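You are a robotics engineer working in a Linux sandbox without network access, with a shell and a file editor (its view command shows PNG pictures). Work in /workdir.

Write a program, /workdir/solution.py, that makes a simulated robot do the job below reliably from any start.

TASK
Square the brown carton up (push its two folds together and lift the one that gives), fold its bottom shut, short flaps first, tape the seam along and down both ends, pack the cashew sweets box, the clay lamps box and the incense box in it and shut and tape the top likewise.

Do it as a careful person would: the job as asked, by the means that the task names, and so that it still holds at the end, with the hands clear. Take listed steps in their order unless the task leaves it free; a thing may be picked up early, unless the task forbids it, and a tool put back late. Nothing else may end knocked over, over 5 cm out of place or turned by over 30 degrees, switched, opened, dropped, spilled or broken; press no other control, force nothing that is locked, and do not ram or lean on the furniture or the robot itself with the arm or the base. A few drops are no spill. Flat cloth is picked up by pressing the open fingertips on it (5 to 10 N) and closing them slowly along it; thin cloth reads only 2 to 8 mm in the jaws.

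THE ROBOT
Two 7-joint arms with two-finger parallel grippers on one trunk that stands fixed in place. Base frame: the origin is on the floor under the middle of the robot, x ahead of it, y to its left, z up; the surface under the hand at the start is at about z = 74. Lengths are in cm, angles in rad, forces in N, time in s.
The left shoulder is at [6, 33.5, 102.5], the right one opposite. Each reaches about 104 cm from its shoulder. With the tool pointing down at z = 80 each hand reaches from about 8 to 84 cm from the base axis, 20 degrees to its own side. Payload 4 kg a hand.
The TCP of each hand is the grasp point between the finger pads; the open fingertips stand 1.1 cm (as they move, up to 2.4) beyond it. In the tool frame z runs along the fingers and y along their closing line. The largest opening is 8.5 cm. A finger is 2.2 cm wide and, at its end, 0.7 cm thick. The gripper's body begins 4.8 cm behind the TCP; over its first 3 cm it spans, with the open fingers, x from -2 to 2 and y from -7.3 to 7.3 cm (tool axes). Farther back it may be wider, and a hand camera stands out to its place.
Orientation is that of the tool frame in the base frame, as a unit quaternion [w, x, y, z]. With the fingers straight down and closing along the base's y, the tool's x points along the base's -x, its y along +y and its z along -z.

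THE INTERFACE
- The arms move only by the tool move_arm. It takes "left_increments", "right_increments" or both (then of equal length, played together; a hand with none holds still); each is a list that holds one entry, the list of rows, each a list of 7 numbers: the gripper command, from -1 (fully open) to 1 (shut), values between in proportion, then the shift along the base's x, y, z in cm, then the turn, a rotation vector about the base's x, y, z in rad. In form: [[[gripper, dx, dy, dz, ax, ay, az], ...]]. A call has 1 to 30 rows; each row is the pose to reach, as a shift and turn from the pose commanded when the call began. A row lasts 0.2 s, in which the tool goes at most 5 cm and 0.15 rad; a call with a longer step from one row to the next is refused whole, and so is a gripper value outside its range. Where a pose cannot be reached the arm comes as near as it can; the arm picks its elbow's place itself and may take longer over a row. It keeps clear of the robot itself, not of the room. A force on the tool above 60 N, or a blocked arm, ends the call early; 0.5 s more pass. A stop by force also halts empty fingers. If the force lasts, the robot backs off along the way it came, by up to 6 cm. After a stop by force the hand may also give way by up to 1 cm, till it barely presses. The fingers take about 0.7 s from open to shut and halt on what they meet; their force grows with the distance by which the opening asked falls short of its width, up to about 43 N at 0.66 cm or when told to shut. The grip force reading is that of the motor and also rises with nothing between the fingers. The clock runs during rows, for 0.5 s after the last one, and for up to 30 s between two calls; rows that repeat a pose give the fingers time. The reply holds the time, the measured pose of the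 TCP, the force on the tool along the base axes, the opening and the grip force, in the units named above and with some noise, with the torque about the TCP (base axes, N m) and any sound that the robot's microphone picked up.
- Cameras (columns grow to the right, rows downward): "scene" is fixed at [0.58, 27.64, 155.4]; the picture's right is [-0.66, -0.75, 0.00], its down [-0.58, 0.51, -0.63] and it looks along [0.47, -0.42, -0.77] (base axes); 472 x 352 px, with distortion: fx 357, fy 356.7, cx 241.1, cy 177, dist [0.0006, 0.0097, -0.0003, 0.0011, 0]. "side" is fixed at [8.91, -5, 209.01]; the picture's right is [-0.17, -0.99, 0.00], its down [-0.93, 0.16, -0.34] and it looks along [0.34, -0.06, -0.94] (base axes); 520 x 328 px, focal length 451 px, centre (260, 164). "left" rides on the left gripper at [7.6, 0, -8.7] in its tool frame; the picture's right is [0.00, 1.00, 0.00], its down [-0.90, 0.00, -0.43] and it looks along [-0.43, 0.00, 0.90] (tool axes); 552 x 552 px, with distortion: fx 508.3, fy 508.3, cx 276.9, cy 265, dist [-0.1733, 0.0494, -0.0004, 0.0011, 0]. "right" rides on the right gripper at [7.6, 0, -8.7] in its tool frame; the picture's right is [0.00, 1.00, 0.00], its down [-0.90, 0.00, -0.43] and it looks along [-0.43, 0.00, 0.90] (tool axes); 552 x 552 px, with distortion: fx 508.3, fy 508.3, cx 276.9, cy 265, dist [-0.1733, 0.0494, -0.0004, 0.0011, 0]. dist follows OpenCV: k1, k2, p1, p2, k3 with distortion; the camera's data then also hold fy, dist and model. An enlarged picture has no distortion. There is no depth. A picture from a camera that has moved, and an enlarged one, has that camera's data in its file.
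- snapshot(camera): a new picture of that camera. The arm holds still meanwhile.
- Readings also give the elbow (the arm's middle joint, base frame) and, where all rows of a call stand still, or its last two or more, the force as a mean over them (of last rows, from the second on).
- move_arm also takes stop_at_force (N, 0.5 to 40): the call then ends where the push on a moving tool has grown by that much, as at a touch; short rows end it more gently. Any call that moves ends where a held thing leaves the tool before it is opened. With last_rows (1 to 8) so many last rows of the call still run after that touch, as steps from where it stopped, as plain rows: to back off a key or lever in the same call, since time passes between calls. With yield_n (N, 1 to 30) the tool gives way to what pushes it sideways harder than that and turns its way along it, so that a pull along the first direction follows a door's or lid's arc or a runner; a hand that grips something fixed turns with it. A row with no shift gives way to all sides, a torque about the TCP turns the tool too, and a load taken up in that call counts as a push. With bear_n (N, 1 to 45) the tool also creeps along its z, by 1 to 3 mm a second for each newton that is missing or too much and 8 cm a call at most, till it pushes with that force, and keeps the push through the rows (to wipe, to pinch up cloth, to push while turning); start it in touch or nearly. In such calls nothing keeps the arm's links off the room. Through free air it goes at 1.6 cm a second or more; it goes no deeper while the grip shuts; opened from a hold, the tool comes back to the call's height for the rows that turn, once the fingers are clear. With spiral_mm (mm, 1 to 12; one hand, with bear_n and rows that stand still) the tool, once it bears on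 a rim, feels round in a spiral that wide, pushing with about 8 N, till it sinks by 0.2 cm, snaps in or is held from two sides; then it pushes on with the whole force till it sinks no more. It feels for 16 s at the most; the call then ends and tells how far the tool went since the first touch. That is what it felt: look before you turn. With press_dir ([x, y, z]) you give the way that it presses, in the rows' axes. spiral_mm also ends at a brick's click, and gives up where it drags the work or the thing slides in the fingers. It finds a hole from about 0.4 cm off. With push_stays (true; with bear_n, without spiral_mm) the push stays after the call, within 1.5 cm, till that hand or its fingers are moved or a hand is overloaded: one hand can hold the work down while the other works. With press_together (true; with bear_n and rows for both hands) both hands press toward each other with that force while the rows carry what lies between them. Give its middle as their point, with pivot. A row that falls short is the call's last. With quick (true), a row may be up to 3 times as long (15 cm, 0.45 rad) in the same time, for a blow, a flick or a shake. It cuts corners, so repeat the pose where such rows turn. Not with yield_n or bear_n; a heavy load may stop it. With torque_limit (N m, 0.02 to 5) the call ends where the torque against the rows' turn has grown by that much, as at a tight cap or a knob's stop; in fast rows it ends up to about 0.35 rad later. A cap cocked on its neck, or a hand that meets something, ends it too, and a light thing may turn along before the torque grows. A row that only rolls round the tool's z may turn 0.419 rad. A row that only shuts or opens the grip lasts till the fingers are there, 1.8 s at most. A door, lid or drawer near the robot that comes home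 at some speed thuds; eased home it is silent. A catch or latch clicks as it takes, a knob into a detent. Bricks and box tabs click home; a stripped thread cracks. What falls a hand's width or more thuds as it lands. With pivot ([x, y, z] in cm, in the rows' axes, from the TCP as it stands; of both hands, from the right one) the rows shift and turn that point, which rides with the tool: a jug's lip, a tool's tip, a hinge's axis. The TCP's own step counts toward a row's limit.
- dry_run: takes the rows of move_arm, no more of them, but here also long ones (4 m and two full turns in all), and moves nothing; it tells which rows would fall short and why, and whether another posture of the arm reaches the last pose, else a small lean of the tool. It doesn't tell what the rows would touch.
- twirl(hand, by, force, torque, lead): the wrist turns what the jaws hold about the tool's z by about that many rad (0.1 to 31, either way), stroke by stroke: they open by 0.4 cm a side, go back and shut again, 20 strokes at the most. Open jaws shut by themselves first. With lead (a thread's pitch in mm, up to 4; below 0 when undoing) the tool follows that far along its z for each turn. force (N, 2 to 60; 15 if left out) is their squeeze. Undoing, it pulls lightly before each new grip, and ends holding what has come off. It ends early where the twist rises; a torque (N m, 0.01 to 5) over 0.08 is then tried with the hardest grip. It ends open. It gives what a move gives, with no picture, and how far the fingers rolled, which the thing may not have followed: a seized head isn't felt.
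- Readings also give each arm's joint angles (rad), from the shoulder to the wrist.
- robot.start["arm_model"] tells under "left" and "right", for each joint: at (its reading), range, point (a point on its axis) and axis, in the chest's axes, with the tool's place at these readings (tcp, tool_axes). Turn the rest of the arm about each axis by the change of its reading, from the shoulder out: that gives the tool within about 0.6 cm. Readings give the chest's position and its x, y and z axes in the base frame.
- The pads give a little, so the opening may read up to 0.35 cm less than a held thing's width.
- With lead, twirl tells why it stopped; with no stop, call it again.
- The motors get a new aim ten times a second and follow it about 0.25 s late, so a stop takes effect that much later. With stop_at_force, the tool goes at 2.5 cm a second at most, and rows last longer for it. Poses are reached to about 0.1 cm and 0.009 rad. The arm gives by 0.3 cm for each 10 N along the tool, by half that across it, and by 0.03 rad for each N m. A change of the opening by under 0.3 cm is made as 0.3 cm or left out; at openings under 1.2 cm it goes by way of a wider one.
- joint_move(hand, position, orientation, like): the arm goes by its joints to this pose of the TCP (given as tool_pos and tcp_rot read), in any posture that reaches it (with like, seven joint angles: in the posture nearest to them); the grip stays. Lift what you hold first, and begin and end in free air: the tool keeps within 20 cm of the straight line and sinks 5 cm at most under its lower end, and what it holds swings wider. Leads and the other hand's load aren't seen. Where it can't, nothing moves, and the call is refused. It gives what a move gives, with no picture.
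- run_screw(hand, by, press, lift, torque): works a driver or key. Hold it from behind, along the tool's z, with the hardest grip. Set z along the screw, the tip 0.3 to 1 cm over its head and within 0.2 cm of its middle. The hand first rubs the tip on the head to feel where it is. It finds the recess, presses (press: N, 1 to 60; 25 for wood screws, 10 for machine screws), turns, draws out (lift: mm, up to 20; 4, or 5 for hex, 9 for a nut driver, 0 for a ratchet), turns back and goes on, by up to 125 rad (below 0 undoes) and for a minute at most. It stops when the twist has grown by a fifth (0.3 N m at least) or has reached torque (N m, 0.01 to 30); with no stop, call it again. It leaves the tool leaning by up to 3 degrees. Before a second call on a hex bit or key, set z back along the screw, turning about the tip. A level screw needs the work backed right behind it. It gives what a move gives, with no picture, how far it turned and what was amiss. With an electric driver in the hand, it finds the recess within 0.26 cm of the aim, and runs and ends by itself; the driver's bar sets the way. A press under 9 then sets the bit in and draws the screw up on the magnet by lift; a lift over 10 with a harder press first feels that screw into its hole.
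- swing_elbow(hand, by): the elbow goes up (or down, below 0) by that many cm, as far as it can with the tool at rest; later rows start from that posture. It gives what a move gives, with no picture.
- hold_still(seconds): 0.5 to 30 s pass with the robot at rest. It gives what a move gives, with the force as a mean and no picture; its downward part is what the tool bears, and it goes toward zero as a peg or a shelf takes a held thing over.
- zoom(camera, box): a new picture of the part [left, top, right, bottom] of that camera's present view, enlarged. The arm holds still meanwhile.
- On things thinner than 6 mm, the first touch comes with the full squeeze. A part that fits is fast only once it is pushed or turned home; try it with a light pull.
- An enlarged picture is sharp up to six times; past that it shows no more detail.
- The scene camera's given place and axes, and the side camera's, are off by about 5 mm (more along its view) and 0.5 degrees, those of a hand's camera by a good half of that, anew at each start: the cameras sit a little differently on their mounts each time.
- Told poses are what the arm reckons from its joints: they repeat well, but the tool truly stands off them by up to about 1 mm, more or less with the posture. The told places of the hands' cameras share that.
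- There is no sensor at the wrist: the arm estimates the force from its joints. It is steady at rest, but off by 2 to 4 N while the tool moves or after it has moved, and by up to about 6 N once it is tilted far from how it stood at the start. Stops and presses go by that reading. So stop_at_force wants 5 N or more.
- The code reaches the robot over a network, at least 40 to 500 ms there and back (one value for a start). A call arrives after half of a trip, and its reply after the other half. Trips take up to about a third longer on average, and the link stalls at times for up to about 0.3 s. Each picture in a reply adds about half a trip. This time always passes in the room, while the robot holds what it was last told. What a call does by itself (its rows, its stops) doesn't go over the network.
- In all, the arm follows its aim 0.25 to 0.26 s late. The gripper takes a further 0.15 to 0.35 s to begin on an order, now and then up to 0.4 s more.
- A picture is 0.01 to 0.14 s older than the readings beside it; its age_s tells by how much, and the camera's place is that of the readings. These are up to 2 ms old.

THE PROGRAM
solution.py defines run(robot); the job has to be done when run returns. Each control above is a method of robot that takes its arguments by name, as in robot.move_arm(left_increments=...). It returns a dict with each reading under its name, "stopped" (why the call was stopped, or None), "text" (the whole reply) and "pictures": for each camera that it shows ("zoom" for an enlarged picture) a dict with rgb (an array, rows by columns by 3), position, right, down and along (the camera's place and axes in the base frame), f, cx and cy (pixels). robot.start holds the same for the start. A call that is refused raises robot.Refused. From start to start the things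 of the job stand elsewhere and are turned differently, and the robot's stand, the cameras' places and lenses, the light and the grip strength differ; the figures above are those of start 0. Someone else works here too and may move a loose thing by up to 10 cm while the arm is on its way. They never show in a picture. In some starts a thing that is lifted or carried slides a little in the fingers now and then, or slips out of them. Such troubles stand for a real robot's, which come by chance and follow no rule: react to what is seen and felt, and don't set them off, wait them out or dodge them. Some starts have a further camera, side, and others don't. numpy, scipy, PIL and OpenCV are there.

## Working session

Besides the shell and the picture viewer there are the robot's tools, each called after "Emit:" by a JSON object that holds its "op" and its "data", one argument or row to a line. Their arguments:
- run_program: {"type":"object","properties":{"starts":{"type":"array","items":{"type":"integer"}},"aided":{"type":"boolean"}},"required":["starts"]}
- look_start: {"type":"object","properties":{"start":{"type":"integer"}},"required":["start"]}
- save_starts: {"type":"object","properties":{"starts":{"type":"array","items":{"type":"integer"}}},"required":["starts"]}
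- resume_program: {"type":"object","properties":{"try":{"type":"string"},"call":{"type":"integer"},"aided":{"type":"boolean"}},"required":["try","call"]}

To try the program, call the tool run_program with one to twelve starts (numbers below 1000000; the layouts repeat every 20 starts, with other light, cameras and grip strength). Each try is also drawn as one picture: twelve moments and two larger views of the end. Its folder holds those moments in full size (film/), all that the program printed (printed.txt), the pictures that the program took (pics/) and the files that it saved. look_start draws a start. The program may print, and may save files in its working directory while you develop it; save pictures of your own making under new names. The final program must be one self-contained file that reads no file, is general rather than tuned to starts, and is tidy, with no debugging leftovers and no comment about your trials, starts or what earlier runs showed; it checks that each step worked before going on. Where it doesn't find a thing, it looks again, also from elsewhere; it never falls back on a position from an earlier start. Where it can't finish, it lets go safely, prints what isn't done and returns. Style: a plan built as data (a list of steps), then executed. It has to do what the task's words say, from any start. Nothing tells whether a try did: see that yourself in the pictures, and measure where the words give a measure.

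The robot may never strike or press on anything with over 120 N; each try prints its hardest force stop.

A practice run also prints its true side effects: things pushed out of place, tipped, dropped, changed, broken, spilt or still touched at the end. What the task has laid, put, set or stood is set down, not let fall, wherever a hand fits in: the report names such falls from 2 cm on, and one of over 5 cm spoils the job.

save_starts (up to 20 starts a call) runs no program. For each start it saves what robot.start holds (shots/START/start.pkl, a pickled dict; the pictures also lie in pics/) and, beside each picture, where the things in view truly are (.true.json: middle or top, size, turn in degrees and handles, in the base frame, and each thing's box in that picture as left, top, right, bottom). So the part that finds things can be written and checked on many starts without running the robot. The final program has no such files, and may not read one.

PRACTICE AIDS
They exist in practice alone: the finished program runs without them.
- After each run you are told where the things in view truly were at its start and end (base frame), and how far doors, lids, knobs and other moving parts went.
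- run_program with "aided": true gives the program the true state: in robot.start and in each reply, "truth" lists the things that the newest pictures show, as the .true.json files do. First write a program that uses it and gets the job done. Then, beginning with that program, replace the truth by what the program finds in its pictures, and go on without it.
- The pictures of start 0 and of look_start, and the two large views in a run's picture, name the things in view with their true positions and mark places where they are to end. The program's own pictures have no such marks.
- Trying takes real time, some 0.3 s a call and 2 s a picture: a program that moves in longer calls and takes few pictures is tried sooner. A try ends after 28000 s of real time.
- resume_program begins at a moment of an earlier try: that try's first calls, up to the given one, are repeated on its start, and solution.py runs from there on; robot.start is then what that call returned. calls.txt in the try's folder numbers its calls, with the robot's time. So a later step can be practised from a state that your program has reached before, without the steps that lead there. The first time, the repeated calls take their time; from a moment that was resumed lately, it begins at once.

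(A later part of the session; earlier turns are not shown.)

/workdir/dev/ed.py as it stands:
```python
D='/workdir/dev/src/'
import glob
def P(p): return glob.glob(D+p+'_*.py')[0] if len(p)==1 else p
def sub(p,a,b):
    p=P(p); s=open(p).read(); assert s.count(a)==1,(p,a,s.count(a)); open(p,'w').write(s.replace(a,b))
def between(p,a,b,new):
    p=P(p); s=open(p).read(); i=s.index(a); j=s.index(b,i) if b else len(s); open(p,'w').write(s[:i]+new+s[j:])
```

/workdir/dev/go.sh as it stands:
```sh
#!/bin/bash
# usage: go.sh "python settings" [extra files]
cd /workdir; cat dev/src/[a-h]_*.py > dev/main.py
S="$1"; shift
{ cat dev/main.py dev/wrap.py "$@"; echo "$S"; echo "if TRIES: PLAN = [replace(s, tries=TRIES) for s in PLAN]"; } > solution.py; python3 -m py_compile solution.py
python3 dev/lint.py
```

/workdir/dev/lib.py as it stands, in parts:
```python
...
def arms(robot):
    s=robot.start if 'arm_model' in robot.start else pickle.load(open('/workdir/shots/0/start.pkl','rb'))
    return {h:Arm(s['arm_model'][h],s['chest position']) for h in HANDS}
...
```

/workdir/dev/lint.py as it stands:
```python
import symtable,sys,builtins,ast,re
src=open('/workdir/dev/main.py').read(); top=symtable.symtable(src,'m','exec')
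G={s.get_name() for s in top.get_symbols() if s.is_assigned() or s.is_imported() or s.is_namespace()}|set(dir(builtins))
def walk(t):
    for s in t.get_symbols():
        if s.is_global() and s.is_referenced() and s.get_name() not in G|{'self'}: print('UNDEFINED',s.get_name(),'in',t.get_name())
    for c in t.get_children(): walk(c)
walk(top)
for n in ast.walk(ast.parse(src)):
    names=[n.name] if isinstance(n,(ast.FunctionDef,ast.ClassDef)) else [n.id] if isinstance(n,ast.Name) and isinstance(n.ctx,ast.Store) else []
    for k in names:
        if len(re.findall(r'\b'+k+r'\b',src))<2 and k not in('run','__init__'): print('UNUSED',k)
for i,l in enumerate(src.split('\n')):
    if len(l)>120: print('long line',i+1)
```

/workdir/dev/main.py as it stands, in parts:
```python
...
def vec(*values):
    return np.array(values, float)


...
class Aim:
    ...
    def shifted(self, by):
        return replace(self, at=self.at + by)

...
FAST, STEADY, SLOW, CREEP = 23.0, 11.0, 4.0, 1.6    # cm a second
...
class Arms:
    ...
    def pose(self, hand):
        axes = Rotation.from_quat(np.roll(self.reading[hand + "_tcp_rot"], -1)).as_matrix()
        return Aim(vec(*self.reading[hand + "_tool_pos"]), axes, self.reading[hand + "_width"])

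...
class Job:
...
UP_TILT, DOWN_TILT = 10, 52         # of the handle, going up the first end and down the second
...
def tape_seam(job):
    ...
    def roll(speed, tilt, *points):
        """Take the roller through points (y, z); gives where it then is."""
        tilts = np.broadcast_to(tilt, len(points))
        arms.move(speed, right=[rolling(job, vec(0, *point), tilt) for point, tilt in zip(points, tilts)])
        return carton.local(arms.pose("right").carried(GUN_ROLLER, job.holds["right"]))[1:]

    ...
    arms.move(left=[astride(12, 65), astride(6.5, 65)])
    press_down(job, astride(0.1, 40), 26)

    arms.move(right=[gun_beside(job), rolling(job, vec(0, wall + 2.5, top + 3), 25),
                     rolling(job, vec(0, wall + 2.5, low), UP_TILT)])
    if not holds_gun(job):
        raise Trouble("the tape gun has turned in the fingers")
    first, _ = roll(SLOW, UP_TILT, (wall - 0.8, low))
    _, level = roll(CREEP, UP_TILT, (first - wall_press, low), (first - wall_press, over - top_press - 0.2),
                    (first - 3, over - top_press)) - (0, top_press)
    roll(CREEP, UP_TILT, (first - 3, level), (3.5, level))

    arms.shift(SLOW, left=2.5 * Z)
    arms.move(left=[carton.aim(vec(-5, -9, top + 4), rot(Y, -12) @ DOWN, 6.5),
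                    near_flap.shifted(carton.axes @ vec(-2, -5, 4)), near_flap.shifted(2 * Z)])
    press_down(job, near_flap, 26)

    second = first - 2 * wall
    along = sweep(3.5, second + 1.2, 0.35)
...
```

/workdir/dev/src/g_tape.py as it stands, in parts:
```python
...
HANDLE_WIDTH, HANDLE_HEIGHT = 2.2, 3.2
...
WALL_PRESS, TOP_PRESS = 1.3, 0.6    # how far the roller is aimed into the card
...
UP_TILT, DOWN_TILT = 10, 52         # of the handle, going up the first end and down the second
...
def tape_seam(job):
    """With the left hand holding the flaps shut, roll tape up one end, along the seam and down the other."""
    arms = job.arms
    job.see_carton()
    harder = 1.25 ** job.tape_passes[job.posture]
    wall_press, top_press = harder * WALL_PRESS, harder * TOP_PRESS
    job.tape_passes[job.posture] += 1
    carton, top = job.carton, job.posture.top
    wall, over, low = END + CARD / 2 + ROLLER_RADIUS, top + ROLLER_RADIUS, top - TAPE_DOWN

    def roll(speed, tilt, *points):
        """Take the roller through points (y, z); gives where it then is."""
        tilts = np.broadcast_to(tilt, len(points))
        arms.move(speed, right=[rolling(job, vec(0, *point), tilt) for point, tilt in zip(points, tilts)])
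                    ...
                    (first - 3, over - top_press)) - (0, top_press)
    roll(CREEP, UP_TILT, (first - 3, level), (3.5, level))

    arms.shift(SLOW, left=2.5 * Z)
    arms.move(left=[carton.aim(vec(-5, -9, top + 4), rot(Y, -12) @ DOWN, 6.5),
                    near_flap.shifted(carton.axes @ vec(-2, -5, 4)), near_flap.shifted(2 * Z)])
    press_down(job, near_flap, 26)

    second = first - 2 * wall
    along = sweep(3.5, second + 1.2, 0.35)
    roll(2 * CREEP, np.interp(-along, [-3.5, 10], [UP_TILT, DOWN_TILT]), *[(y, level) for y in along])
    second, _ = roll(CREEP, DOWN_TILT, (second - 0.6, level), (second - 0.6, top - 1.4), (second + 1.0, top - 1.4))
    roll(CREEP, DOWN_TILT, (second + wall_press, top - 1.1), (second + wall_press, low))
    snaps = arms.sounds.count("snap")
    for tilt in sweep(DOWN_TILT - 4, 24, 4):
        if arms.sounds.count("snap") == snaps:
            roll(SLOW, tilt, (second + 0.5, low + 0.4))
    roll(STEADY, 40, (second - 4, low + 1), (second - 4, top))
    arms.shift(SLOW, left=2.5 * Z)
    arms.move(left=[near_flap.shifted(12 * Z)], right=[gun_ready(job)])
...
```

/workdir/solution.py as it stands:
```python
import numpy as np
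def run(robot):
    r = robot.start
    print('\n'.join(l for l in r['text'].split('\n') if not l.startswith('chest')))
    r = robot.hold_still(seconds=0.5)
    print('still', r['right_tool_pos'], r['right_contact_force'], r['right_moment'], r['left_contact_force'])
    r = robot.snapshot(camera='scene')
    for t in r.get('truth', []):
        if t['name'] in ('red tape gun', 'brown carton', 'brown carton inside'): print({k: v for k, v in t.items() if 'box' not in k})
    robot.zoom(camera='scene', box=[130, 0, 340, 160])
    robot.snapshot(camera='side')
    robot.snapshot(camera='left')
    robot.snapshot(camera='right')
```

View /workdir/v/a.png

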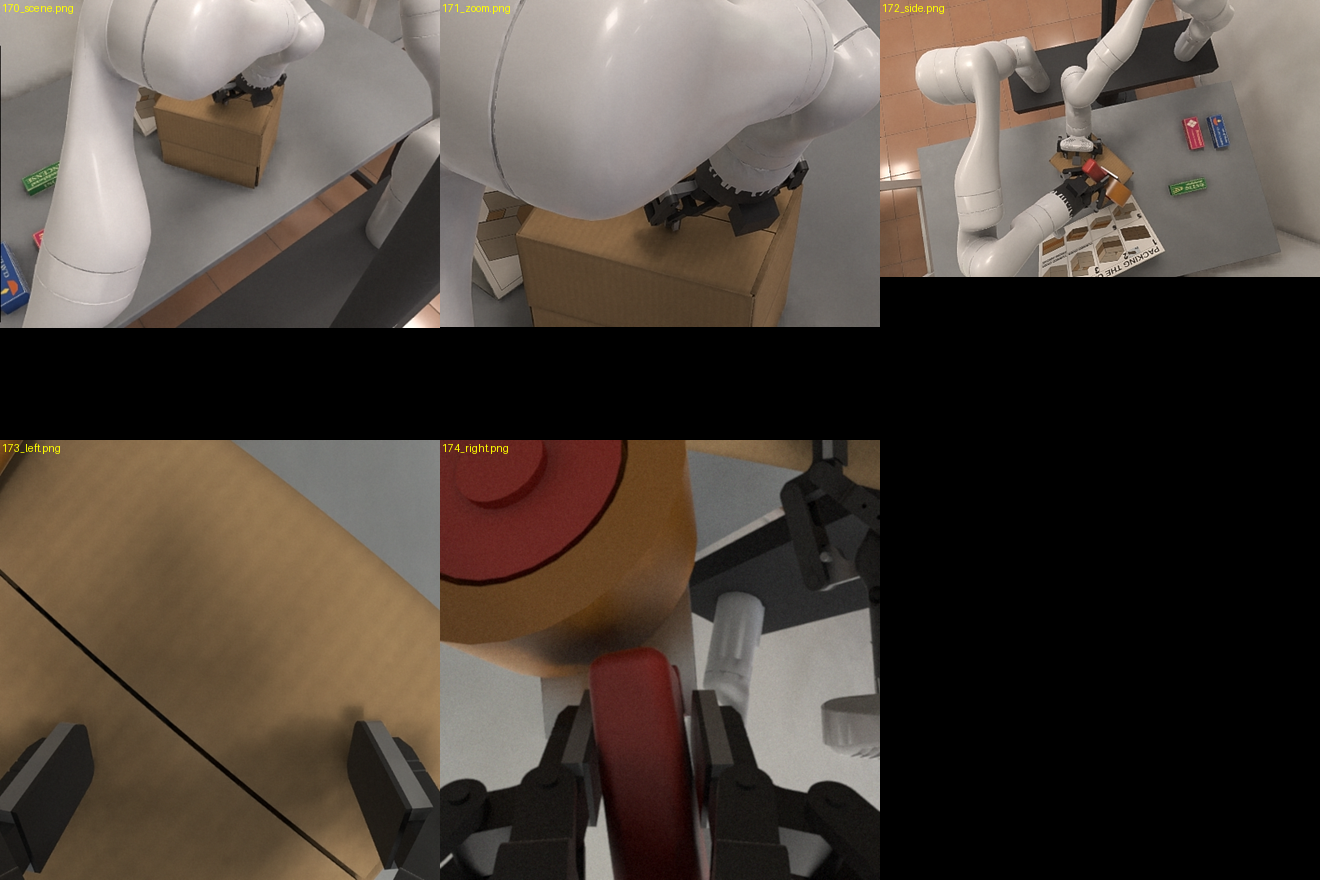

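```bash
cd /workdir; cp dev/final_v1.py solution.py; cat > /tmp/w.py <<'EOF'
import glob,re
for f in sorted(glob.glob('/workdir/runs/0[56]*/log.txt')):
    t=open(f).read()
    out=[]
    for sec in re.findall(r'== (?:8|21) tape.*?(?===|\Z)',t,re.S):
        w=[(m[0],m[1]) for l in sec.split('\n') if ' roll:' in l for m in re.findall(r'R\([^)]*\)F\(([^)]*)\)w([\d.]+)',l)]
        def fs(s):
            v=[float(x) for x in s.split(',')]; return f"{0.82*v[0]+0.57*v[1]:.0f}/{v[2]+3:.0f}"
        out.append(' '.join(fs(a)+('' if b=='2.2' else '*'+b) for a,b in w[:9]))
    if out: print(f.split('/')[3],' || '.join(out))
EOF
python3 /tmp/w.py | tail -48
```

```text
051_start23 4/-2 6/9 3/13 2/11 2/7 2/8 -7/0 -8/1*2.3 -1/-1 || 5/0 2/12 2/10 2/8 1/6 1/4 -8/-1 -10/0*2.3 -2/-2*2.3
051_start24 5/1 3/13 2/10 -2/9 1/10 -1/7 -11/-1 -10/3*2.3 -4/1*2.3
051_start31 7/-1 1/12 1/10 2/9 -0/7 -2/6 -9/-1 -8/2*2.3 -2/-3*2.3
051_start32 6/-1 1/10 2/8 0/9 1/7 -2/8 -8/2 -7/1*2.3 -3/0*2.3
051_start37 2/0 -1/11 1/9 -0/7 -0/7 -2/6 -10/1 -11/0 -5/-1
051_start39 7/0 5/12 4/13 4/8 2/6 0/5 -7/0 -7/1*2.3 -1/-1
052_start20 3/1 3/11 1/10 -0/11 0/7 0/7 -8/0 -10/1 -2/-1 || 4/1 4/11 0/15 1/9 1/6 -3/5 -8/1 -11/0*2.3 -4/-2*2.3
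052_start21 2/-1 1/9 1/8 0/9 -0/5 -3/6 -9/-1 -12/1 -3/-2 || 4/-1 0/10 -1/9 -1/8 1/7 -2/3 -10/1 -12/2 -7/-1
052_start22 4/1 1/10 1/11 0/7 1/6 -0/3 -6/0 -9/2*2.4 -4/-2*2.3 || 3/0 6/7*2.3 4/16 0/11 -0/7 1/8 -8/3 -7/2*2.4 -4/-1*2.4
052_start25 5/-2 2/9 1/8 1/5 -1/4 -1/0 -9/-2 -8/-3*2.4 -4/-5*2.4 || 3/-2 8/4*2.3 2/16*2.3 2/7 1/5 1/3 -9/-4 -7/-3*2.4 -4/-5*2.4
052_start26 4/-2 8/2*2.3 4/14*2.3 4/9 1/4 0/4 -10/-4 -9/-2*2.4 -2/-6*2.4 || 6/-3 5/4*2.3 1/6 1/5 -1/3 -1/5 -8/-6 -6/-3*2.4 -2/-5*2.4
052_start27 2/1 1/11 1/11 -1/11 -0/9 -0/7 -10/1 -10/3 -3/0
058_start28 8/-1 5/12 6/10 5/8 6/8 4/5 -3/1 -5/2*2.3 0/-1*2.3 || 9/1 6/12 6/12 6/9 6/7 3/6 -4/-1 -5/2*2.3 -0/0*2.3
058_start29 5/3 -2/14 1/13 -2/13 -2/12 -4/13 -10/7 -12/8 -6/4 || 5/3 -0/15 2/15 -1/14 -3/16 -7/13 -10/7 -12/7*2.3 -6/5*2.3
058_start30 3/0 0/13 -2/9 -1/9 -2/7 -3/5 -11/3 -11/2 -4/0 || 2/-1 0/13 0/12 0/10 -3/10 -1/6 -10/1 -10/0*2.3 -4/1*2.3
058_start38 5/1 8/11*2.3 5/20 2/14 2/9 2/8 -7/2 -8/2*2.4 -2/-1 || 5/-2 4/11 2/11 3/9 1/7 2/5 -5/2 -10/2*2.3 -4/-1*2.3
058_start57 1/-2 4/11 2/10 -1/8 0/8 -2/5 -10/2 -11/2*2.4 -4/-3*2.3 ||  || 1/0 6/3*2.3 -0/16*2.4 2/16 -2/11 -0/9 -10/-1 -10/2*2.5 -5/-2*2.3
060_start33 4/-3 7/6 1/13*2.3 3/8 -0/5 0/3 -10/-3 -9/-1*2.4 -5/-5*2.4 || 5/-3 4/7 2/8 1/7 1/3 0/1 -10/-2 -9/0*2.4 -4/-4*2.4
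060_start34 3/-1 0/11 1/10 -1/8 -0/5 -4/6 -10/-1 -12/1*2.3 -4/-3*2.3 || 5/-1 0/11 0/9 1/7 -1/3 -3/3 -9/-1 -12/-1*2.3 -4/-3*2.3
060_start35  ||  || 
060_start36 5/0 7/9 2/15 2/12 2/8 2/7 -8/0 -10/2 -3/-1 || 4/0 9/7 2/20 2/16 2/9 2/8 -6/1 -8/2*2.3 -1/1 || 4/1 2/12 2/12 3/10 3/8 1/5 -7/-1 -10/3 -5/-1
060_start43 6/-5 2/8 1/6 2/4 3/3 1/3 -6/-4*2.3 -6/-3*2.4 -3/-5*2.4 || 6/-4 2/7 2/5 3/4 3/4 -1/3 -7/-3*2.3 -5/-3*2.4 -1/-6*2.4
060_start44 7/-2 -1/10 1/9 -1/5 -2/7 -2/5 -13/-1 -12/-1 -5/1 || 4/-1 0/9 0/7 -2/7 -1/7 -4/3 -11/0 -11/0 -6/-1
060_start51 5/0 2/11 1/10 1/8 1/7 -1/6 -11/1 -10/2*2.3 -3/0*2.3 || 3/0 1/11 2/10 1/8 1/7 -1/7 -10/0 -12/2 -5/-2
060_start59 4/-2 7/7 2/12 1/9 0/6 1/2 -8/-1 -9/1 -3/-2 || 4/-3 2/11 2/9 3/7 2/6 1/5 -8/-2 -10/1 -3/-2
060_start72 2/-1 0/11 -2/10 -2/9 -2/7 -7/8 -12/0 -10/0*2.4 -5/-2*2.3 || -2/0 -1/10 -3/11 -3/8 0/8 -2/7 -9/-1 -11/1*2.4 -6/0*2.4
062_start35 4/-1 1/11 1/8 1/7 1/6 -2/6 -8/0 -8/0 -4/0
063_start40 5/-1 4/11 4/10 1/8 2/7 2/4 -9/-1 -8/1*2.3 -3/-2 || 5/-1 4/10 4/10 2/9 2/6 -1/8 -7/0 -9/1 -3/-1
063_start41 4/0 2/9 1/9 0/8 -0/8 -1/5 -10/1 -12/3 -4/-1 || 5/2 1/11 1/12 1/9 1/7 -1/7 -10/2 -10/2 -4/-1
063_start42 5/-3 1/9 2/11 2/8 2/5 -2/2 -8/-1 -7/-2*2.3 -2/-3*2.3 || 4/-1 2/6 2/8 1/7 1/4 -0/3 -7/-2 -8/-1*2.4 -3/-4*2.4
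063_start45 2/1 0/12 -0/11 -1/10 -1/8 -3/8 -12/1 -13/2 -6/0 || 1/0 2/13 -1/14 -1/12 -1/7 -1/6 -11/0 -11/1 -5/0
063_start46 4/1 -1/14 1/12 -1/8 -1/9 -3/6 -10/1 -11/1 -4/1 || 2/1 6/6 1/17 0/13 -2/10 -1/6 -12/1 -13/1 -7/0
063_start47 4/-2 3/10 1/7 1/7 1/5 -2/3 -8/-1 -9/-1*2.4 -4/-1*2.3 || 4/-3 7/3*2.3 3/12*2.3 1/8 0/6 -1/3 -9/-2*2.3 -7/-2*2.4 -4/-3*2.4
063_start55 4/-2 1/10 0/9 0/6 -0/3 -0/1 -10/-3 -10/-2 -3/-4 || 3/-3 1/9 0/9 -1/6 1/4 -0/3 -9/-3 -11/-2 -4/-4
063_start56 5/2 0/13 0/12 0/10 0/7 1/7 -8/2 -7/2 0/1 || 4/1 2/7 2/10 1/10 2/8 -4/4 -8/1 -7/1 0/1
063_start63 4/-3 1/13 3/8 2/8 3/12 -2/7 -5/1 -8/1*2.3 -1/-2 || 4/0 2/8 3/7 2/8 1/8 0/8 -5/-1 -6/1*2.3 -2/-3
063_start64 4/1 1/12 1/13 1/12 1/10 0/8 -8/3 -10/3 -2/1 || 4/1 1/12 1/15 1/11 0/9 -1/8 -9/3 -11/3 -2/1
063_start77 7/-1 5/10 6/8 3/7 3/4 0/3 -6/-1 -8/1 -2/-2 || 8/-2 5/9 5/7 6/7 4/4 1/2 -7/-2 -7/1 -2/-4
063_start92 5/-1 1/10 2/11 2/7 -1/7 -2/4 -11/-1 -8/-1*2.3 -4/-1*2.3 || 5/-2 2/11 -1/11 1/6 -1/5 -2/3 -9/-1 -9/0*2.3 -5/-3*2.3
066_start101 4/1 4/10 2/10 1/6 0/7 -0/3 -2/0*2.3 -3/2*2.5 -1/-1*2.4
```

```bash
cd /workdir; cat > dev/p_corner.py <<'EOF'
_rolling = rolling
def rolling(job, roller, tilt, place=None):
    return _rolling(job, roller, tilt, place).shifted(DZ * Z)
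EOF
dev/go.sh "RESUME=('066_start101',127); LAST=8; TRIES=1; DZ=-0.2" dev/p_corner.py; cat runs/066_start101/calls.txt | sed -n 125,129p
```

```text
125 229.7 s swing_elbow
126 233.0 s move_arm
127 233.1 s snapshot
128 233.2 s snapshot
129 235.5 s move_arm
```

Emit:
{"op": "resume_program", "data": {
  "try": "066_start101",
  "call": 127
}}

```text
start 101: the program ran to its end; ended at 312 s after 36 calls; force stops 0; side effects: gift tape gun is still touched; picture: runs/068_start101/film.png
truly, at the start (base frame, cm): brown carton middle [40.1, -16.2, 74.2], turned -65.0 degrees; cashew sweets box middle [32.2, 14.6, 75.7], turned -78.0 degrees; brown carton inside top [36.0, -18.1, 82.8], turned -65.0 degrees; clay lamps box middle [43.4, 11.9, 75.9], turned -61.0 degrees; incense box middle [56.7, 13.3, 75.2], turned -124.0 degrees; brown carton back top flap middle [55.7, -27.8, 75.2], turned to 0.0 degrees (shut 90.0, open 0.0); brown carton back wall middle [47.2, -31.7, 75.2], turned to 178.0 degrees (shut 90.0, open 0.0); carton leaflet middle [75.9, -23.0, 87.3], turned -78.0 degrees; brown carton back bottom flap middle [38.6, -35.6, 75.2], turned to 0.0 degrees (shut 90.0, open 0.0); brown carton front top flap middle [48.6, -12.3, 74.2], turned to 0.0 degrees (shut 90.0, open 0.0); brown carton left top flap middle [46.8, -9.3, 74.9], turned to 0.0 degrees (shut 90.0, open 0.0); brown carton left wall middle [38.6, -13.1, 74.9], turned to 2.0 degrees (shut 90.0, open 0.0); red tape gun middle [43.9, -55.6, 76.9], turned 10.0 degrees; brown carton front bottom flap middle [31.6, -20.2, 74.2], turned to 0.0 degrees (shut 90.0, open 0.0); brown carton left bottom flap middle [30.5, -16.8, 74.9], turned to 0.0 degrees (shut 90.0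, open 0.0)
truly, at the end (base frame, cm): brown carton middle [42.1, -10.7, 87.6], turned -145.0 degrees; cashew sweets box middle [42.7, 26.5, 75.7], turned 0.0 degrees; brown carton inside top [47.0, -17.9, 92.1], turned -145.0 degrees; clay lamps box middle [44.3, 37.0, 75.9], turned 0.0 degrees; incense box middle [63.6, 18.8, 75.2], turned 90.0 degrees; red tape gun middle [51.2, -49.4, 94.1], turned -20.0 degrees; brown carton back wall middle [52.5, -24.7, 87.6], turned to 88.1 degrees (shut 90.0, open 0.0); brown carton left bottom flap middle [53.9, -13.4, 92.3], turned to 89.7 degrees (shut 90.0, open 0.0); brown carton front bottom flap middle [44.6, -14.3, 92.7], turned to 90.0 degrees (shut 90.0, open 0.0); brown carton back bottom flap middle [50.0, -21.1, 92.7], turned to 90.0 degrees (shut 90.0, open 0.0); brown carton right bottom flap middle [40.7, -22.0, 92.3], turned to 89.7 degrees (shut 90.0, open 0.0); brown carton right wall middle [37.3, -24.6, 87.6], turned to 91.9 degrees (shut 90.0, open 0.0); brown carton left wall middle [57.3, -10.8, 87.6], turned to 91.9 degrees (shut 90.0, open 0.0); brown carton back top flap middle [52.4, -24.6, 78.3], turned to 1.0 degrees (shut 90.0, open 0.0); brown carton right top flap middle [37.3, -24.6, 78.7], turned to -0.0 degrees (shut 90.0, open 0.0); brown carton left top flap middle [57.3, -10.8, 78.7], turned to 0.0 degrees (shut 90.0, open 0.0)
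truly, parts that move: brown carton back top flap turns from 90 (shut) to 0 (open) degrees: 0 at the start, -0.1 to 2.7 on the way, 1 at the end; brown carton back wall turns from 90 (shut) to 0 (open) degrees: 178 at the start, 45.4 to 178 on the way, 88.1 at the end; brown carton back bottom flap turns from 90 (shut) to 0 (open) degrees: 0 at the start, -1.5 to 90.3 on the way, 90 at the end; brown carton front top flap turns from 90 (shut) to 0 (open) degrees: 0 at the start, -0.7 to 2.1 on the way, 0.9 at the end; brown carton left top flap turns from 90 (shut) to 0 (open) degrees: 0 at the start, 0 to 0 on the way, 0 at the end; brown carton left wall turns from 90 (shut) to 0 (open) degrees: 2 at the start, 2 to 134.6 on the way, 91.9 at the end; brown carton front bottom flap turns from 90 (shut) to 0 (open) degrees: 0 at the start, -3.6 to 90.3 on the way, 90 at the end; brown carton left bottom flap turns from 90 (shut) to 0 (open) degrees: 0 at the start, 0 to 94.6 on the way, 89.7 at the end
FAILED step 8 tape the bottom seam at call 163, 312.1 s
```

```bash
cd /workdir; cat > dev/rolls.sh <<'EOF'
#!/bin/bash
R=${1:-$(ls -d /workdir/runs/* | tail -1)}
grep -E " roll:|seen tape" $R/log.txt | sed -E 's/L\([^)]*\)F\([^)]*\)w[0-9.]+ //; s/\|[^!]*//; s/roll:[0-9]+ //'
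EOF
chmod +x dev/rolls.sh; dev/rolls.sh
```

```text
135 245s R(58.0,-11.0,107.2)F(5,1,-3)w2.2 ! heard: rip
136 250s R(56.2,-12.1,112.8)F(8,3,2)w2.3 ! heard: rip, rip, rip
137 256s R(50.2,-16.2,112.9)F(3,-0,11)w3.1 
146 276s R(41.4,-22.3,111.5)F(2,-2,5)w2.7 ! heard: snap
147 283s R(33.1,-28.0,109.2)F(3,1,1)w2.5 
148 288s R(26.4,-32.6,107.3)F(2,-1,1)w2.4 
149 292s R(26.1,-32.9,105.5)F(-2,-2,-4)w2.3 
150 296s R(26.8,-32.3,102.2)F(-0,-2,-1)w2.5 
151 298s R(28.0,-31.5,104.2)F(2,-2,-4)w2.4 
152 299s R(28.9,-30.9,105.0)F(-2,-4,-4)w2.4 
153 300s R(29.8,-30.3,105.6)F(-2,-3,-1)w2.4 
154 300s R(30.7,-29.7,106.3)F(-5,-7,1)w2.4 
155 302s R(31.7,-29.0,107.0)F(-6,-7,5)w2.4 
156 302s R(32.6,-28.2,107.5)F(-9,-9,11)w2.5 
157 304s R(25.3,-33.4,109.3)F(2,-0,-4)w2.2 
   seen tape [0.04 0.02 0.13 0.04 0.05 0.13 0.03 0.03 0.04 0.02 0.07 0.74]
```

```bash
cd /workdir/dev; python3 - <<'EOF'
from ed import *
sub('g', '''    _, level = roll(CREEP, UP_TILT, (first - wall_press, low), (first - wall_press, over - top_press - 0.2),
                    (first - 3, over - top_press)) - (0, top_press)
''', '''    corner = [(first - wall_press, top + 0.4), (first - 1.8, over - 0.1), (first - 2.4, over - 0.1)]
    _, level = roll(CREEP, UP_TILT, (first - wall_press, low), *corner, (first - 3, over - top_press)) - (0, top_press)
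''')
EOF
cd ..; dev/go.sh "RESUME=('066_start101',127); LAST=8; TRIES=1; DZ=-0.35" dev/p_corner.py
```

```text
(no output)
```

Emit:
{"op": "resume_program", "data": {
  "try": "066_start101",
  "call": 127
}}

```text
start 101: the program ran to its end; ended at 312 s after 36 calls; force stops 0; side effects: gift tape gun is still touched; picture: runs/069_start101/film.png
truly, at the start (base frame, cm): brown carton middle [40.1, -16.2, 74.2], turned -65.0 degrees; cashew sweets box middle [32.2, 14.6, 75.7], turned -78.0 degrees; brown carton inside top [36.0, -18.1, 82.8], turned -65.0 degrees; clay lamps box middle [43.4, 11.9, 75.9], turned -61.0 degrees; incense box middle [56.7, 13.3, 75.2], turned -124.0 degrees; brown carton back top flap middle [55.7, -27.8, 75.2], turned to 0.0 degrees (shut 90.0, open 0.0); brown carton back wall middle [47.2, -31.7, 75.2], turned to 178.0 degrees (shut 90.0, open 0.0); carton leaflet middle [75.9, -23.0, 87.3], turned -78.0 degrees; brown carton back bottom flap middle [38.6, -35.6, 75.2], turned to 0.0 degrees (shut 90.0, open 0.0); brown carton front top flap middle [48.6, -12.3, 74.2], turned to 0.0 degrees (shut 90.0, open 0.0); brown carton left top flap middle [46.8, -9.3, 74.9], turned to 0.0 degrees (shut 90.0, open 0.0); brown carton left wall middle [38.6, -13.1, 74.9], turned to 2.0 degrees (shut 90.0, open 0.0); red tape gun middle [43.9, -55.6, 76.9], turned 10.0 degrees; brown carton front bottom flap middle [31.6, -20.2, 74.2], turned to 0.0 degrees (shut 90.0, open 0.0); brown carton left bottom flap middle [30.5, -16.8, 74.9], turned to 0.0 degrees (shut 90.0, open 0.0)
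truly, at the end (base frame, cm): brown carton middle [42.2, -10.7, 87.6], turned -145.0 degrees; cashew sweets box middle [42.7, 26.5, 75.7], turned 0.0 degrees; brown carton inside top [47.1, -17.9, 92.1], turned -145.0 degrees; incense box middle [63.6, 18.8, 75.2], turned 90.0 degrees; red tape gun middle [51.2, -49.3, 94.0], turned -14.0 degrees; brown carton back wall middle [52.4, -24.8, 87.6], turned to 88.7 degrees (shut 90.0, open 0.0); brown carton left bottom flap middle [53.8, -13.4, 92.3], turned to 89.7 degrees (shut 90.0, open 0.0); brown carton front bottom flap middle [44.7, -14.3, 92.7], turned to 90.0 degrees (shut 90.0, open 0.0); brown carton back bottom flap middle [50.0, -21.2, 92.7], turned to 90.0 degrees (shut 90.0, open 0.0); brown carton right bottom flap middle [40.8, -22.1, 92.3], turned to 89.7 degrees (shut 90.0, open 0.0); brown carton right wall middle [37.3, -24.7, 87.6], turned to 91.3 degrees (shut 90.0, open 0.0); brown carton left wall middle [57.3, -10.8, 87.6], turned to 91.3 degrees (shut 90.0, open 0.0); brown carton back top flap middle [52.4, -24.7, 78.3], turned to 1.0 degrees (shut 90.0, open 0.0); brown carton right top flap middle [37.3, -24.7, 78.7], turned to -0.0 degrees (shut 90.0, open 0.0); brown carton left top flap middle [57.3, -10.8, 78.7], turned to 0.0 degrees (shut 90.0, open 0.0); carton leaflet middle [75.9, -23.0, 87.3], turned -78.0 degrees
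truly, parts that move: brown carton back top flap turns from 90 (shut) to 0 (open) degrees: 0 at the start, 0 to 2 on the way, 1 at the end; brown carton back wall turns from 90 (shut) to 0 (open) degrees: 178 at the start, 88.7 to 178 on the way, 88.7 at the end; brown carton back bottom flap turns from 90 (shut) to 0 (open) degrees: 0 at the start, 0 to 90.3 on the way, 90 at the end; brown carton front top flap turns from 90 (shut) to 0 (open) degrees: 0 at the start, -0.7 to 1.2 on the way, 0.7 at the end; brown carton left top flap turns from 90 (shut) to 0 (open) degrees: 0 at the start, 0 to 0 on the way, 0 at the end; brown carton left wall turns from 90 (shut) to 0 (open) degrees: 2 at the start, 2 to 91.3 on the way, 91.3 at the end; brown carton front bottom flap turns from 90 (shut) to 0 (open) degrees: 0 at the start, 0 to 90.3 on the way, 90 at the end; brown carton left bottom flap turns from 90 (shut) to 0 (open) degrees: 0 at the start, 0 to 90 on the way, 89.7 at the end
FAILED step 8 tape the bottom seam at call 163, 311.2 s
```

```bash
cd /workdir; dev/rolls.sh; dev/go.sh "RESUME=('066_start101',127); LAST=8; TRIES=1; DZ=0.4" dev/p_corner.py
```

```text
135 245s R(58.1,-11.0,107.1)F(5,1,-4)w2.2 
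136 250s R(56.2,-12.2,113.1)F(7,1,10)w2.3 ! heard: rip, rip, rip, rip
137 256s R(50.3,-16.2,113.1)F(4,-0,11)w3.0 
146 276s R(41.5,-22.3,111.7)F(3,1,5)w2.6 ! heard: snap
147 283s R(33.1,-28.1,109.3)F(2,-1,2)w2.4 
148 288s R(26.4,-32.7,107.4)F(2,-2,2)w2.4 
149 292s R(26.1,-32.8,105.3)F(-4,-2,-2)w2.3 ! heard: rip
150 296s R(26.9,-32.4,102.1)F(-5,-5,1)w2.5 ! heard: snap, rip, snap
151 297s R(28.1,-31.5,104.0)F(0,-1,-4)w2.5 
152 298s R(29.0,-30.9,104.8)F(-2,-3,-3)w2.4 
153 299s R(29.8,-30.3,105.6)F(-6,-5,1)w2.4 
154 300s R(30.8,-29.7,106.2)F(-7,-7,3)w2.4 
155 301s R(31.8,-29.0,106.8)F(-7,-6,6)w2.4 
156 302s R(32.7,-28.3,107.3)F(-11,-9,11)w2.5 
157 304s R(25.3,-33.5,109.1)F(2,-2,-4)w2.2 
   seen tape [0.04 0.01 0.15 0.04 0.04 0.12 0.04 0.03 0.03 0.02 0.07 0.75]
```

Emit:
{"op": "resume_program", "data": {
  "try": "066_start101",
  "call": 127
}}

```text
start 101: the program ran to its end; ended at 308 s after 32 calls; force stops 0; side effects: gift tape gun is still touched; picture: runs/070_start101/film.png
truly, at the start (base frame, cm): brown carton middle [40.1, -16.2, 74.2], turned -65.0 degrees; cashew sweets box middle [32.2, 14.6, 75.7], turned -78.0 degrees; brown carton inside top [36.0, -18.1, 82.8], turned -65.0 degrees; clay lamps box middle [43.4, 11.9, 75.9], turned -61.0 degrees; incense box middle [56.7, 13.3, 75.2], turned -124.0 degrees; brown carton back top flap middle [55.7, -27.8, 75.2], turned to 0.0 degrees (shut 90.0, open 0.0); brown carton back wall middle [47.2, -31.7, 75.2], turned to 178.0 degrees (shut 90.0, open 0.0); carton leaflet middle [75.9, -23.0, 87.3], turned -78.0 degrees; brown carton back bottom flap middle [38.6, -35.6, 75.2], turned to 0.0 degrees (shut 90.0, open 0.0); brown carton front top flap middle [48.6, -12.3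, 74.2], turned to 0.0 degrees (shut 90.0, open 0.0); brown carton left top flap middle [46.8, -9.3, 74.9], turned to 0.0 degrees (shut 90.0, open 0.0); brown carton left wall middle [38.6, -13.1, 74.9], turned to 2.0 degrees (shut 90.0, open 0.0); red tape gun middle [43.9, -55.6, 76.9], turned 10.0 degrees; brown carton front bottom flap middle [31.6, -20.2, 74.2], turned to 0.0 degrees (shut 90.0, open 0.0); brown carton left bottom flap middle [30.5, -16.8, 74.9], turned to 0.0 degrees (shut 90.0, open 0.0)
truly, at the end (base frame, cm): brown carton middle [42.1, -10.7, 87.6], turned -145.0 degrees; cashew sweets box middle [42.7, 26.5, 75.7], turned 0.0 degrees; brown carton inside top [47.0, -17.8, 92.1], turned -145.0 degrees; incense box middle [63.6, 18.8, 75.2], turned 90.0 degrees; red tape gun middle [51.1, -49.1, 94.8], turned 5.0 degrees; brown carton back wall middle [51.9, -25.1, 87.6], turned to 90.5 degrees (shut 90.0, open 0.0); brown carton left bottom flap middle [53.4, -13.4, 92.3], turned to 90.0 degrees (shut 90.0, open 0.0); brown carton front bottom flap middle [44.6, -14.3, 92.7], turned to 90.2 degrees (shut 90.0, open 0.0); brown carton back bottom flap middle [49.4, -21.5, 92.7], turned to 90.2 degrees (shut 90.0, open 0.0); brown carton right bottom flap middle [40.5, -22.4, 92.3], turned to 90.0 degrees (shut 90.0, open 0.0); brown carton right wall middle [37.0, -24.8, 87.6], turned to 89.5 degrees (shut 90.0, open 0.0); brown carton left wall middle [57.0, -11.0, 87.6], turned to 89.5 degrees (shut 90.0, open 0.0); brown carton back top flap middle [51.8, -25.0, 78.3], turned to 1.3 degrees (shut 90.0, open 0.0); brown carton right top flap middle [36.9, -24.8, 78.7], turned to -0.0 degrees (shut 90.0, open 0.0); brown carton left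 top flap middle [57.0, -11.0, 78.7], turned to 0.0 degrees (shut 90.0, open 0.0); carton leaflet middle [75.9, -23.0, 87.3], turned -78.0 degrees
truly, parts that move: brown carton back top flap turns from 90 (shut) to 0 (open) degrees: 0 at the start, 0 to 2.2 on the way, 1.3 at the end; brown carton back wall turns from 90 (shut) to 0 (open) degrees: 178 at the start, 90 to 178 on the way, 90.5 at the end; brown carton back bottom flap turns from 90 (shut) to 0 (open) degrees: 0 at the start, 0 to 90.3 on the way, 90.2 at the end; brown carton front top flap turns from 90 (shut) to 0 (open) degrees: 0 at the start, -0.8 to 1.4 on the way, 1 at the end; brown carton left top flap turns from 90 (shut) to 0 (open) degrees: 0 at the start, 0 to 0 on the way, 0 at the end; brown carton left wall turns from 90 (shut) to 0 (open) degrees: 2 at the start, 2 to 90 on the way, 89.5 at the end; brown carton front bottom flap turns from 90 (shut) to 0 (open) degrees: 0 at the start, 0 to 90.3 on the way, 90.2 at the end; brown carton left bottom flap turns from 90 (shut) to 0 (open) degrees: 0 at the start, 0 to 90 on the way, 90 at the end
FAILED step 8 tape the bottom seam at call 159, 307.8 s
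```

```bash
cd /workdir; dev/rolls.sh
```

```text
135 246s R(58.0,-11.2,107.9)F(4,-1,-2)w2.2 ! heard: rip
136 251s R(56.0,-12.5,113.5)F(2,-1,5)w2.2 ! heard: rip, rip, rip
137 257s R(50.2,-16.5,113.5)F(2,1,4)w2.2 ! heard: rip, rip, rip, rip
147 277s R(41.5,-22.5,112.6)F(3,-2,-1)w2.2 ! heard: rip, rip
148 283s R(33.1,-28.2,110.3)F(2,-1,-1)w2.2 ! heard: rip, rip
149 289s R(26.4,-32.8,108.4)F(2,-0,-4)w2.2 
150 293s R(26.0,-33.1,106.1)F(-3,-4,-3)w2.3 ! heard: snap, rip
151 297s R(26.6,-32.7,102.8)F(-2,-4,-3)w2.5 ! heard: rip, rip
152 298s R(27.8,-31.8,104.8)F(-0,-3,-3)w2.4 ! heard: snap
153 300s R(25.1,-33.7,109.9)F(1,-1,-2)w2.2 
   seen tape [0.04 0.02 0.08 0.49 0.55 0.58 0.67 0.68 0.71 0.74 0.7  0.75]
```

```bash
cd /workdir/dev; grep -n -E "tape_passes|Counter|TOP_PRESS|WALL_PRESS" src/*.py; cat src/h_plan.py
```

```text
src/a_base.py:7:from collections import Counter
src/d_job.py:44:        self.boxes, self.packed, self.holds, self.tape_passes = {}, {}, {}, Counter()
src/g_tape.py:10:WALL_PRESS, TOP_PRESS = 1.3, 0.6    # how far the roller is aimed into the card
src/g_tape.py:200:    harder = 1.25 ** job.tape_passes[job.posture]
src/g_tape.py:201:    wall_press, top_press = harder * WALL_PRESS, harder * TOP_PRESS
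src/g_tape.py:202:    job.tape_passes[job.posture] += 1
src/h_plan.py:78:    job, number, setbacks = Job(robot), 0, Counter()
# ---------------------------------------------------------------- the plan

@dataclass(frozen=True)
class Step:
    name: str
    act: Callable
    worked: Callable
    tries: int = 3
    back: int = 0    # how many steps to go back when the tries are used up
    retreat: Callable = back_off


def shutting(end, posture):
    return [
        Step(f"fold the {end} flaps, short ones first", fold_flaps, flaps_are_folded),
        Step(f"turn the {end} seam to the tape gun", partial(swivel, to_tape=True), is_ready_to_tape),
        Step(f"take the tape gun for the {end}", take_gun, gun_is_ready, tries=5),
        Step(f"tape the {end} seam", tape_seam, seam_is_taped, tries=1, back=1, retreat=withdraw_gun),
        Step(f"put the tape gun back after the {end}", return_gun, gun_is_back, tries=5),
        Step(f"turn the taped {end} straight", partial(swivel, to_tape=False),
             partial(rests, state=(posture, CLOSED))),
        Step(f"check the ends of the {end} tape", see_tape_ends, ends_are_taped, tries=1, back=5),
    ]


def tumbling(name, posture, way):
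    return Step(name, partial(tumble, posture=posture, way=way), partial(rests, state=(posture, UNFOLDED)))


def packing(name, slot):
    return Step(f"pack the {name}", partial(pack, name=name, slot=slot), partial(is_packed, name=name), tries=5)


MOST_SETBACKS = 2
PLAN = [
    Step("find the things", survey, lambda job: job.tape_site is not None),
    Step("clear the work site", clear_site, site_is_clear, tries=6),
    Step("lay the flat carton straight", lay_straight, lies_straight, tries=4),
    Step("square the carton up", square_up, is_square, tries=1, back=1),
    tumbling("stand it bottom up", BOTTOM_UP, 1),
    *shutting("bottom", BOTTOM_UP),
    tumbling("lay it on its side", ON_ITS_SIDE, -1),
    tumbling("stand it upright", UPRIGHT, -1),
    packing("cashew sweets box", -4.2),
    Step("slide it aside", partial(slide_aside, name="cashew sweets box"), partial(is_aside, name="cashew sweets box")),
    packing("clay lamps box", 4.6),
    packing("incense box", -1.8),
    *shutting("top", UPRIGHT),
]


def attempt(job, step, action):
    """Run an action; gives its result and whether it went without trouble."""
    try:
        return action(job), True
    except (Trouble, job.robot.Refused) as trouble:
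        print(f"{step.name}: {trouble}")
        return False, False


def carry_out(job, step):
    for _ in range(step.tries):
        if not attempt(job, step, step.act)[1]:
            attempt(job, step, step.retreat)
        if attempt(job, step, step.worked)[0]:
            return True
    return False


def give_up(job, steps):
    if job.arms.holding["right"]:
        attempt(job, steps[0], return_gun)
    attempt(job, steps[0], back_off)
    print("Not done: " + "; ".join(step.name for step in steps))


def run(robot):
    job, number, setbacks = Job(robot), 0, Counter()
    while number < len(PLAN):
        step = PLAN[number]
        if carry_out(job, step):
            number += 1
        elif step.back and setbacks[number] < MOST_SETBACKS:
            setbacks[number] += 1
            number -= step.back
        else:
            give_up(job, PLAN[number:])
            return
    print("The carton is packed and taped.")
```

```bash
cd /workdir/dev; python3 - <<'EOF'
from ed import *
sub('g', '''    corner = [(first - wall_press, top + 0.4), (first - 1.8, over - 0.1), (first - 2.4, over - 0.1)]
    _, level = roll(CREEP, UP_TILT, (first - wall_press, low), *corner, (first - 3, over - top_press)) - (0, top_press)
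    roll(CREEP, UP_TILT, (first - 3, level), (3.5, level))
''', '''    corner = [(first - wall_press, top + 0.4), (first - 1.7, over + 0.1), (first - 2.3, over + 0.1)]
    _, level = roll(CREEP, UP_TILT, (first - wall_press, low), *corner, (first - 3, over - first_press))
    _, level = roll(CREEP, UP_TILT, (first - 3, level - first_press), (3.5, level - first_press))
    pried_open = arms.pose("right").opening > HANDLE_WIDTH + 0.15
    job.tape_efforts[job.posture] += -1 if pried_open else 1
''')
sub('g', '''    harder = 1.25 ** job.tape_passes[job.posture]
    wall_press, top_press = harder * WALL_PRESS, harder * TOP_PRESS
    job.tape_passes[job.posture] += 1
''', '''    wall_press, first_press, last_press = 1.25 ** job.tape_efforts[job.posture] * ROLLER_PRESSES
''')
sub('g', '''WALL_PRESS, TOP_PRESS = 1.3, 0.6    # how far the roller is aimed into the card
''', '''ROLLER_PRESSES = vec(1.3, 0.35, 0.6)    # how far it is aimed into the walls, and into the first and last half of the seam
''')
sub('g', '''*[(y, level) for y in along])
    second, _ = roll(CREEP, DOWN_TILT, (second - 0.6, level),''', '''*[(y, level) for y in along])
    second, _ = roll(CREEP, DOWN_TILT, (second - 0.6, level),''')
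sub('g', '''    second = first - 2 * wall
''', '''    second, level = first - 2 * wall, level - last_press
''')
sub('g', '''    """With the left hand holding the flaps shut, roll tape up one end, along the seam and down the other."""
''', '''    """With the left hand holding the flaps shut, roll tape up one end, along the seam and down the other.

    A further pass presses harder, or more softly if the gun pried the fingers open in this one.
    """
''')
sub('d', 'self.tape_passes', 'self.tape_efforts')
sub('h', '''            setbacks[number] += 1
''', '''            print(f"{step.name}: it has not worked, so it is done again")
            setbacks[number] += 1
''')
EOF
sed -i 's/tape_passes/tape_efforts/' wrap.py; grep -ln tape_passes *.py
sed -n 1,13p src/g_tape.py
cat > p_corner.py <<'EOF'
GUN_ROLLER = GUN_ROLLER + DZ * X
EOF
cd ..; dev/go.sh "RESUME=('066_start101',127); LAST=8; TRIES=1; DZ=-0.45" dev/p_corner.py
```

```text
final_v1.py
main.py
# ---------------------------------------------------------------- the tape

GUN_HOLD = Aim(GUN_GRIP, rot(Y, -45) @ DOWN, SHUT)    # the right hand in the gun's frame
HANDLE_WIDTH, HANDLE_HEIGHT = 2.2, 3.2
BEHIND_PLATE = GUN_GRIP - 1.2 * X   # where the fingers clear the side plate, whichever way up the gun is
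RIGHTING = {0: (0, 0), 90: (-55, -3), 180: (78, -8), 270: (62, 0)}    # by roll: roll on so far, let go at this pitch
GRIP_LEANS = (-10, 0, 12, -25, 25, -40, 40)    # of the wrist toward the nose of a fallen gun
HAND_POINTS = np.array([(0, 2.5, -4), (0, -2.5, -4), (0, 0, -12), (0, 0, -20), CAMERA_AT])
TAPE_DOWN = 4.7                     # how far down each end the roller goes
ROLLER_PRESSES = vec(1.3, 0.35, 0.6)    # how far it is aimed into the walls, and into the first and last half of the seam
TAPE_CONTRAST = 0.22
UP_TILT, DOWN_TILT = 10, 52         # of the handle, going up the first end and down the second

long line 1400
```

Emit:
{"op": "resume_program", "data": {
  "try": "066_start101",
  "call": 127
}}

```text
start 101: the program crashed; ended at 233 s after 0 calls; force stops 0; side effects: gift tape gun is still touched; picture: runs/071_start101/film.png
truly, at the start (base frame, cm): brown carton middle [40.1, -16.2, 74.2], turned -65.0 degrees; cashew sweets box middle [32.2, 14.6, 75.7], turned -78.0 degrees; brown carton inside top [36.0, -18.1, 82.8], turned -65.0 degrees; clay lamps box middle [43.4, 11.9, 75.9], turned -61.0 degrees; incense box middle [56.7, 13.3, 75.2], turned -124.0 degrees; brown carton back top flap middle [55.7, -27.8, 75.2], turned to 0.0 degrees (shut 90.0, open 0.0); brown carton back wall middle [47.2, -31.7, 75.2], turned to 178.0 degrees (shut 90.0, open 0.0); carton leaflet middle [75.9, -23.0, 87.3], turned -78.0 degrees; brown carton back bottom flap middle [38.6, -35.6, 75.2], turned to 0.0 degrees (shut 90.0, open 0.0); brown carton front top flap middle [48.6, -12.3, 74.2], turned to 0.0 degrees (shut 90.0, open 0.0); brown carton left top flap middle [46.8, -9.3, 74.9], turned to 0.0 degrees (shut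 90.0, open 0.0); brown carton left wall middle [38.6, -13.1, 74.9], turned to 2.0 degrees (shut 90.0, open 0.0); red tape gun middle [43.9, -55.6, 76.9], turned 10.0 degrees; brown carton front bottom flap middle [31.6, -20.2, 74.2], turned to 0.0 degrees (shut 90.0, open 0.0); brown carton left bottom flap middle [30.5, -16.8, 74.9], turned to 0.0 degrees (shut 90.0, open 0.0)
truly, at the end (base frame, cm): brown carton middle [42.1, -10.7, 87.6], turned -145.0 degrees; cashew sweets box middle [42.7, 26.5, 75.7], turned 0.0 degrees; brown carton inside top [47.0, -17.9, 92.1], turned -145.0 degrees; clay lamps box middle [44.3, 37.0, 75.9], turned 0.0 degrees; incense box middle [63.6, 18.8, 75.2], turned 90.0 degrees; red tape gun middle [51.3, -48.8, 94.3], turned 17.0 degrees; brown carton front bottom flap middle [44.0, -13.5, 95.5], turned to 50.3 degrees (shut 90.0, open 0.0); brown carton back wall middle [52.0, -25.0, 87.6], turned to 90.0 degrees (shut 90.0, open 0.0); brown carton back bottom flap middle [50.1, -22.4, 95.6], turned to 48.6 degrees (shut 90.0, open 0.0); brown carton left bottom flap middle [53.5, -13.4, 92.5], turned to 87.2 degrees (shut 90.0, open 0.0); brown carton right bottom flap middle [40.6, -22.3, 92.5], turned to 87.4 degrees (shut 90.0, open 0.0); brown carton right wall middle [37.0, -24.8, 87.6], turned to 90.0 degrees (shut 90.0, open 0.0); brown carton left wall middle [57.1, -11.0, 87.6], turned to 90.0 degrees (shut 90.0, open 0.0); brown carton back top flap middle [51.9, -25.0, 78.3], turned to 1.1 degrees (shut 90.0, open 0.0); brown carton right top flap middle [37.0, -24.8, 78.7], turned to -0.0 degrees (shut 90.0, open 0.0); brown carton left top flap middle [57.1, -11.0, 78.7], turned to 0.0 degrees (shut 90.0, open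 0.0)
truly, parts that move: brown carton back top flap turns from 90 (shut) to 0 (open) degrees: 0 at the start, 0 to 1.1 on the way, 1.1 at the end; brown carton back wall turns from 90 (shut) to 0 (open) degrees: 178 at the start, 90 to 178 on the way, 90 at the end; brown carton back bottom flap turns from 90 (shut) to 0 (open) degrees: 0 at the start, 0 to 48.6 on the way, 48.6 at the end; brown carton front top flap turns from 90 (shut) to 0 (open) degrees: 0 at the start, 0 to 0 on the way, 0 at the end; brown carton left top flap turns from 90 (shut) to 0 (open) degrees: 0 at the start, 0 to 0 on the way, 0 at the end; brown carton left wall turns from 90 (shut) to 0 (open) degrees: 2 at the start, 2 to 90 on the way, 90 at the end; brown carton front bottom flap turns from 90 (shut) to 0 (open) degrees: 0 at the start, 0 to 50.3 on the way, 50.3 at the end; brown carton left bottom flap turns from 90 (shut) to 0 (open) degrees: 0 at the start, 0 to 87.2 on the way, 87.2 at the end
Traceback (most recent call last):
  File "solution.py", line 1946, in <module>
    GUN_ROLLER = GUN_ROLLER + DZ * X
                              ^^
NameError: name 'DZ' is not defined. Did you mean: 'Z'?
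```

```bash
cd /workdir; dev/rolls.sh; dev/go.sh "RESUME=('066_start101',127); LAST=8; TRIES=1; DZ=0.45" dev/p_corner.py
```

```text
long line 1400grep: /workdir/runs/071_start101/log.txt: No such file or directory
```

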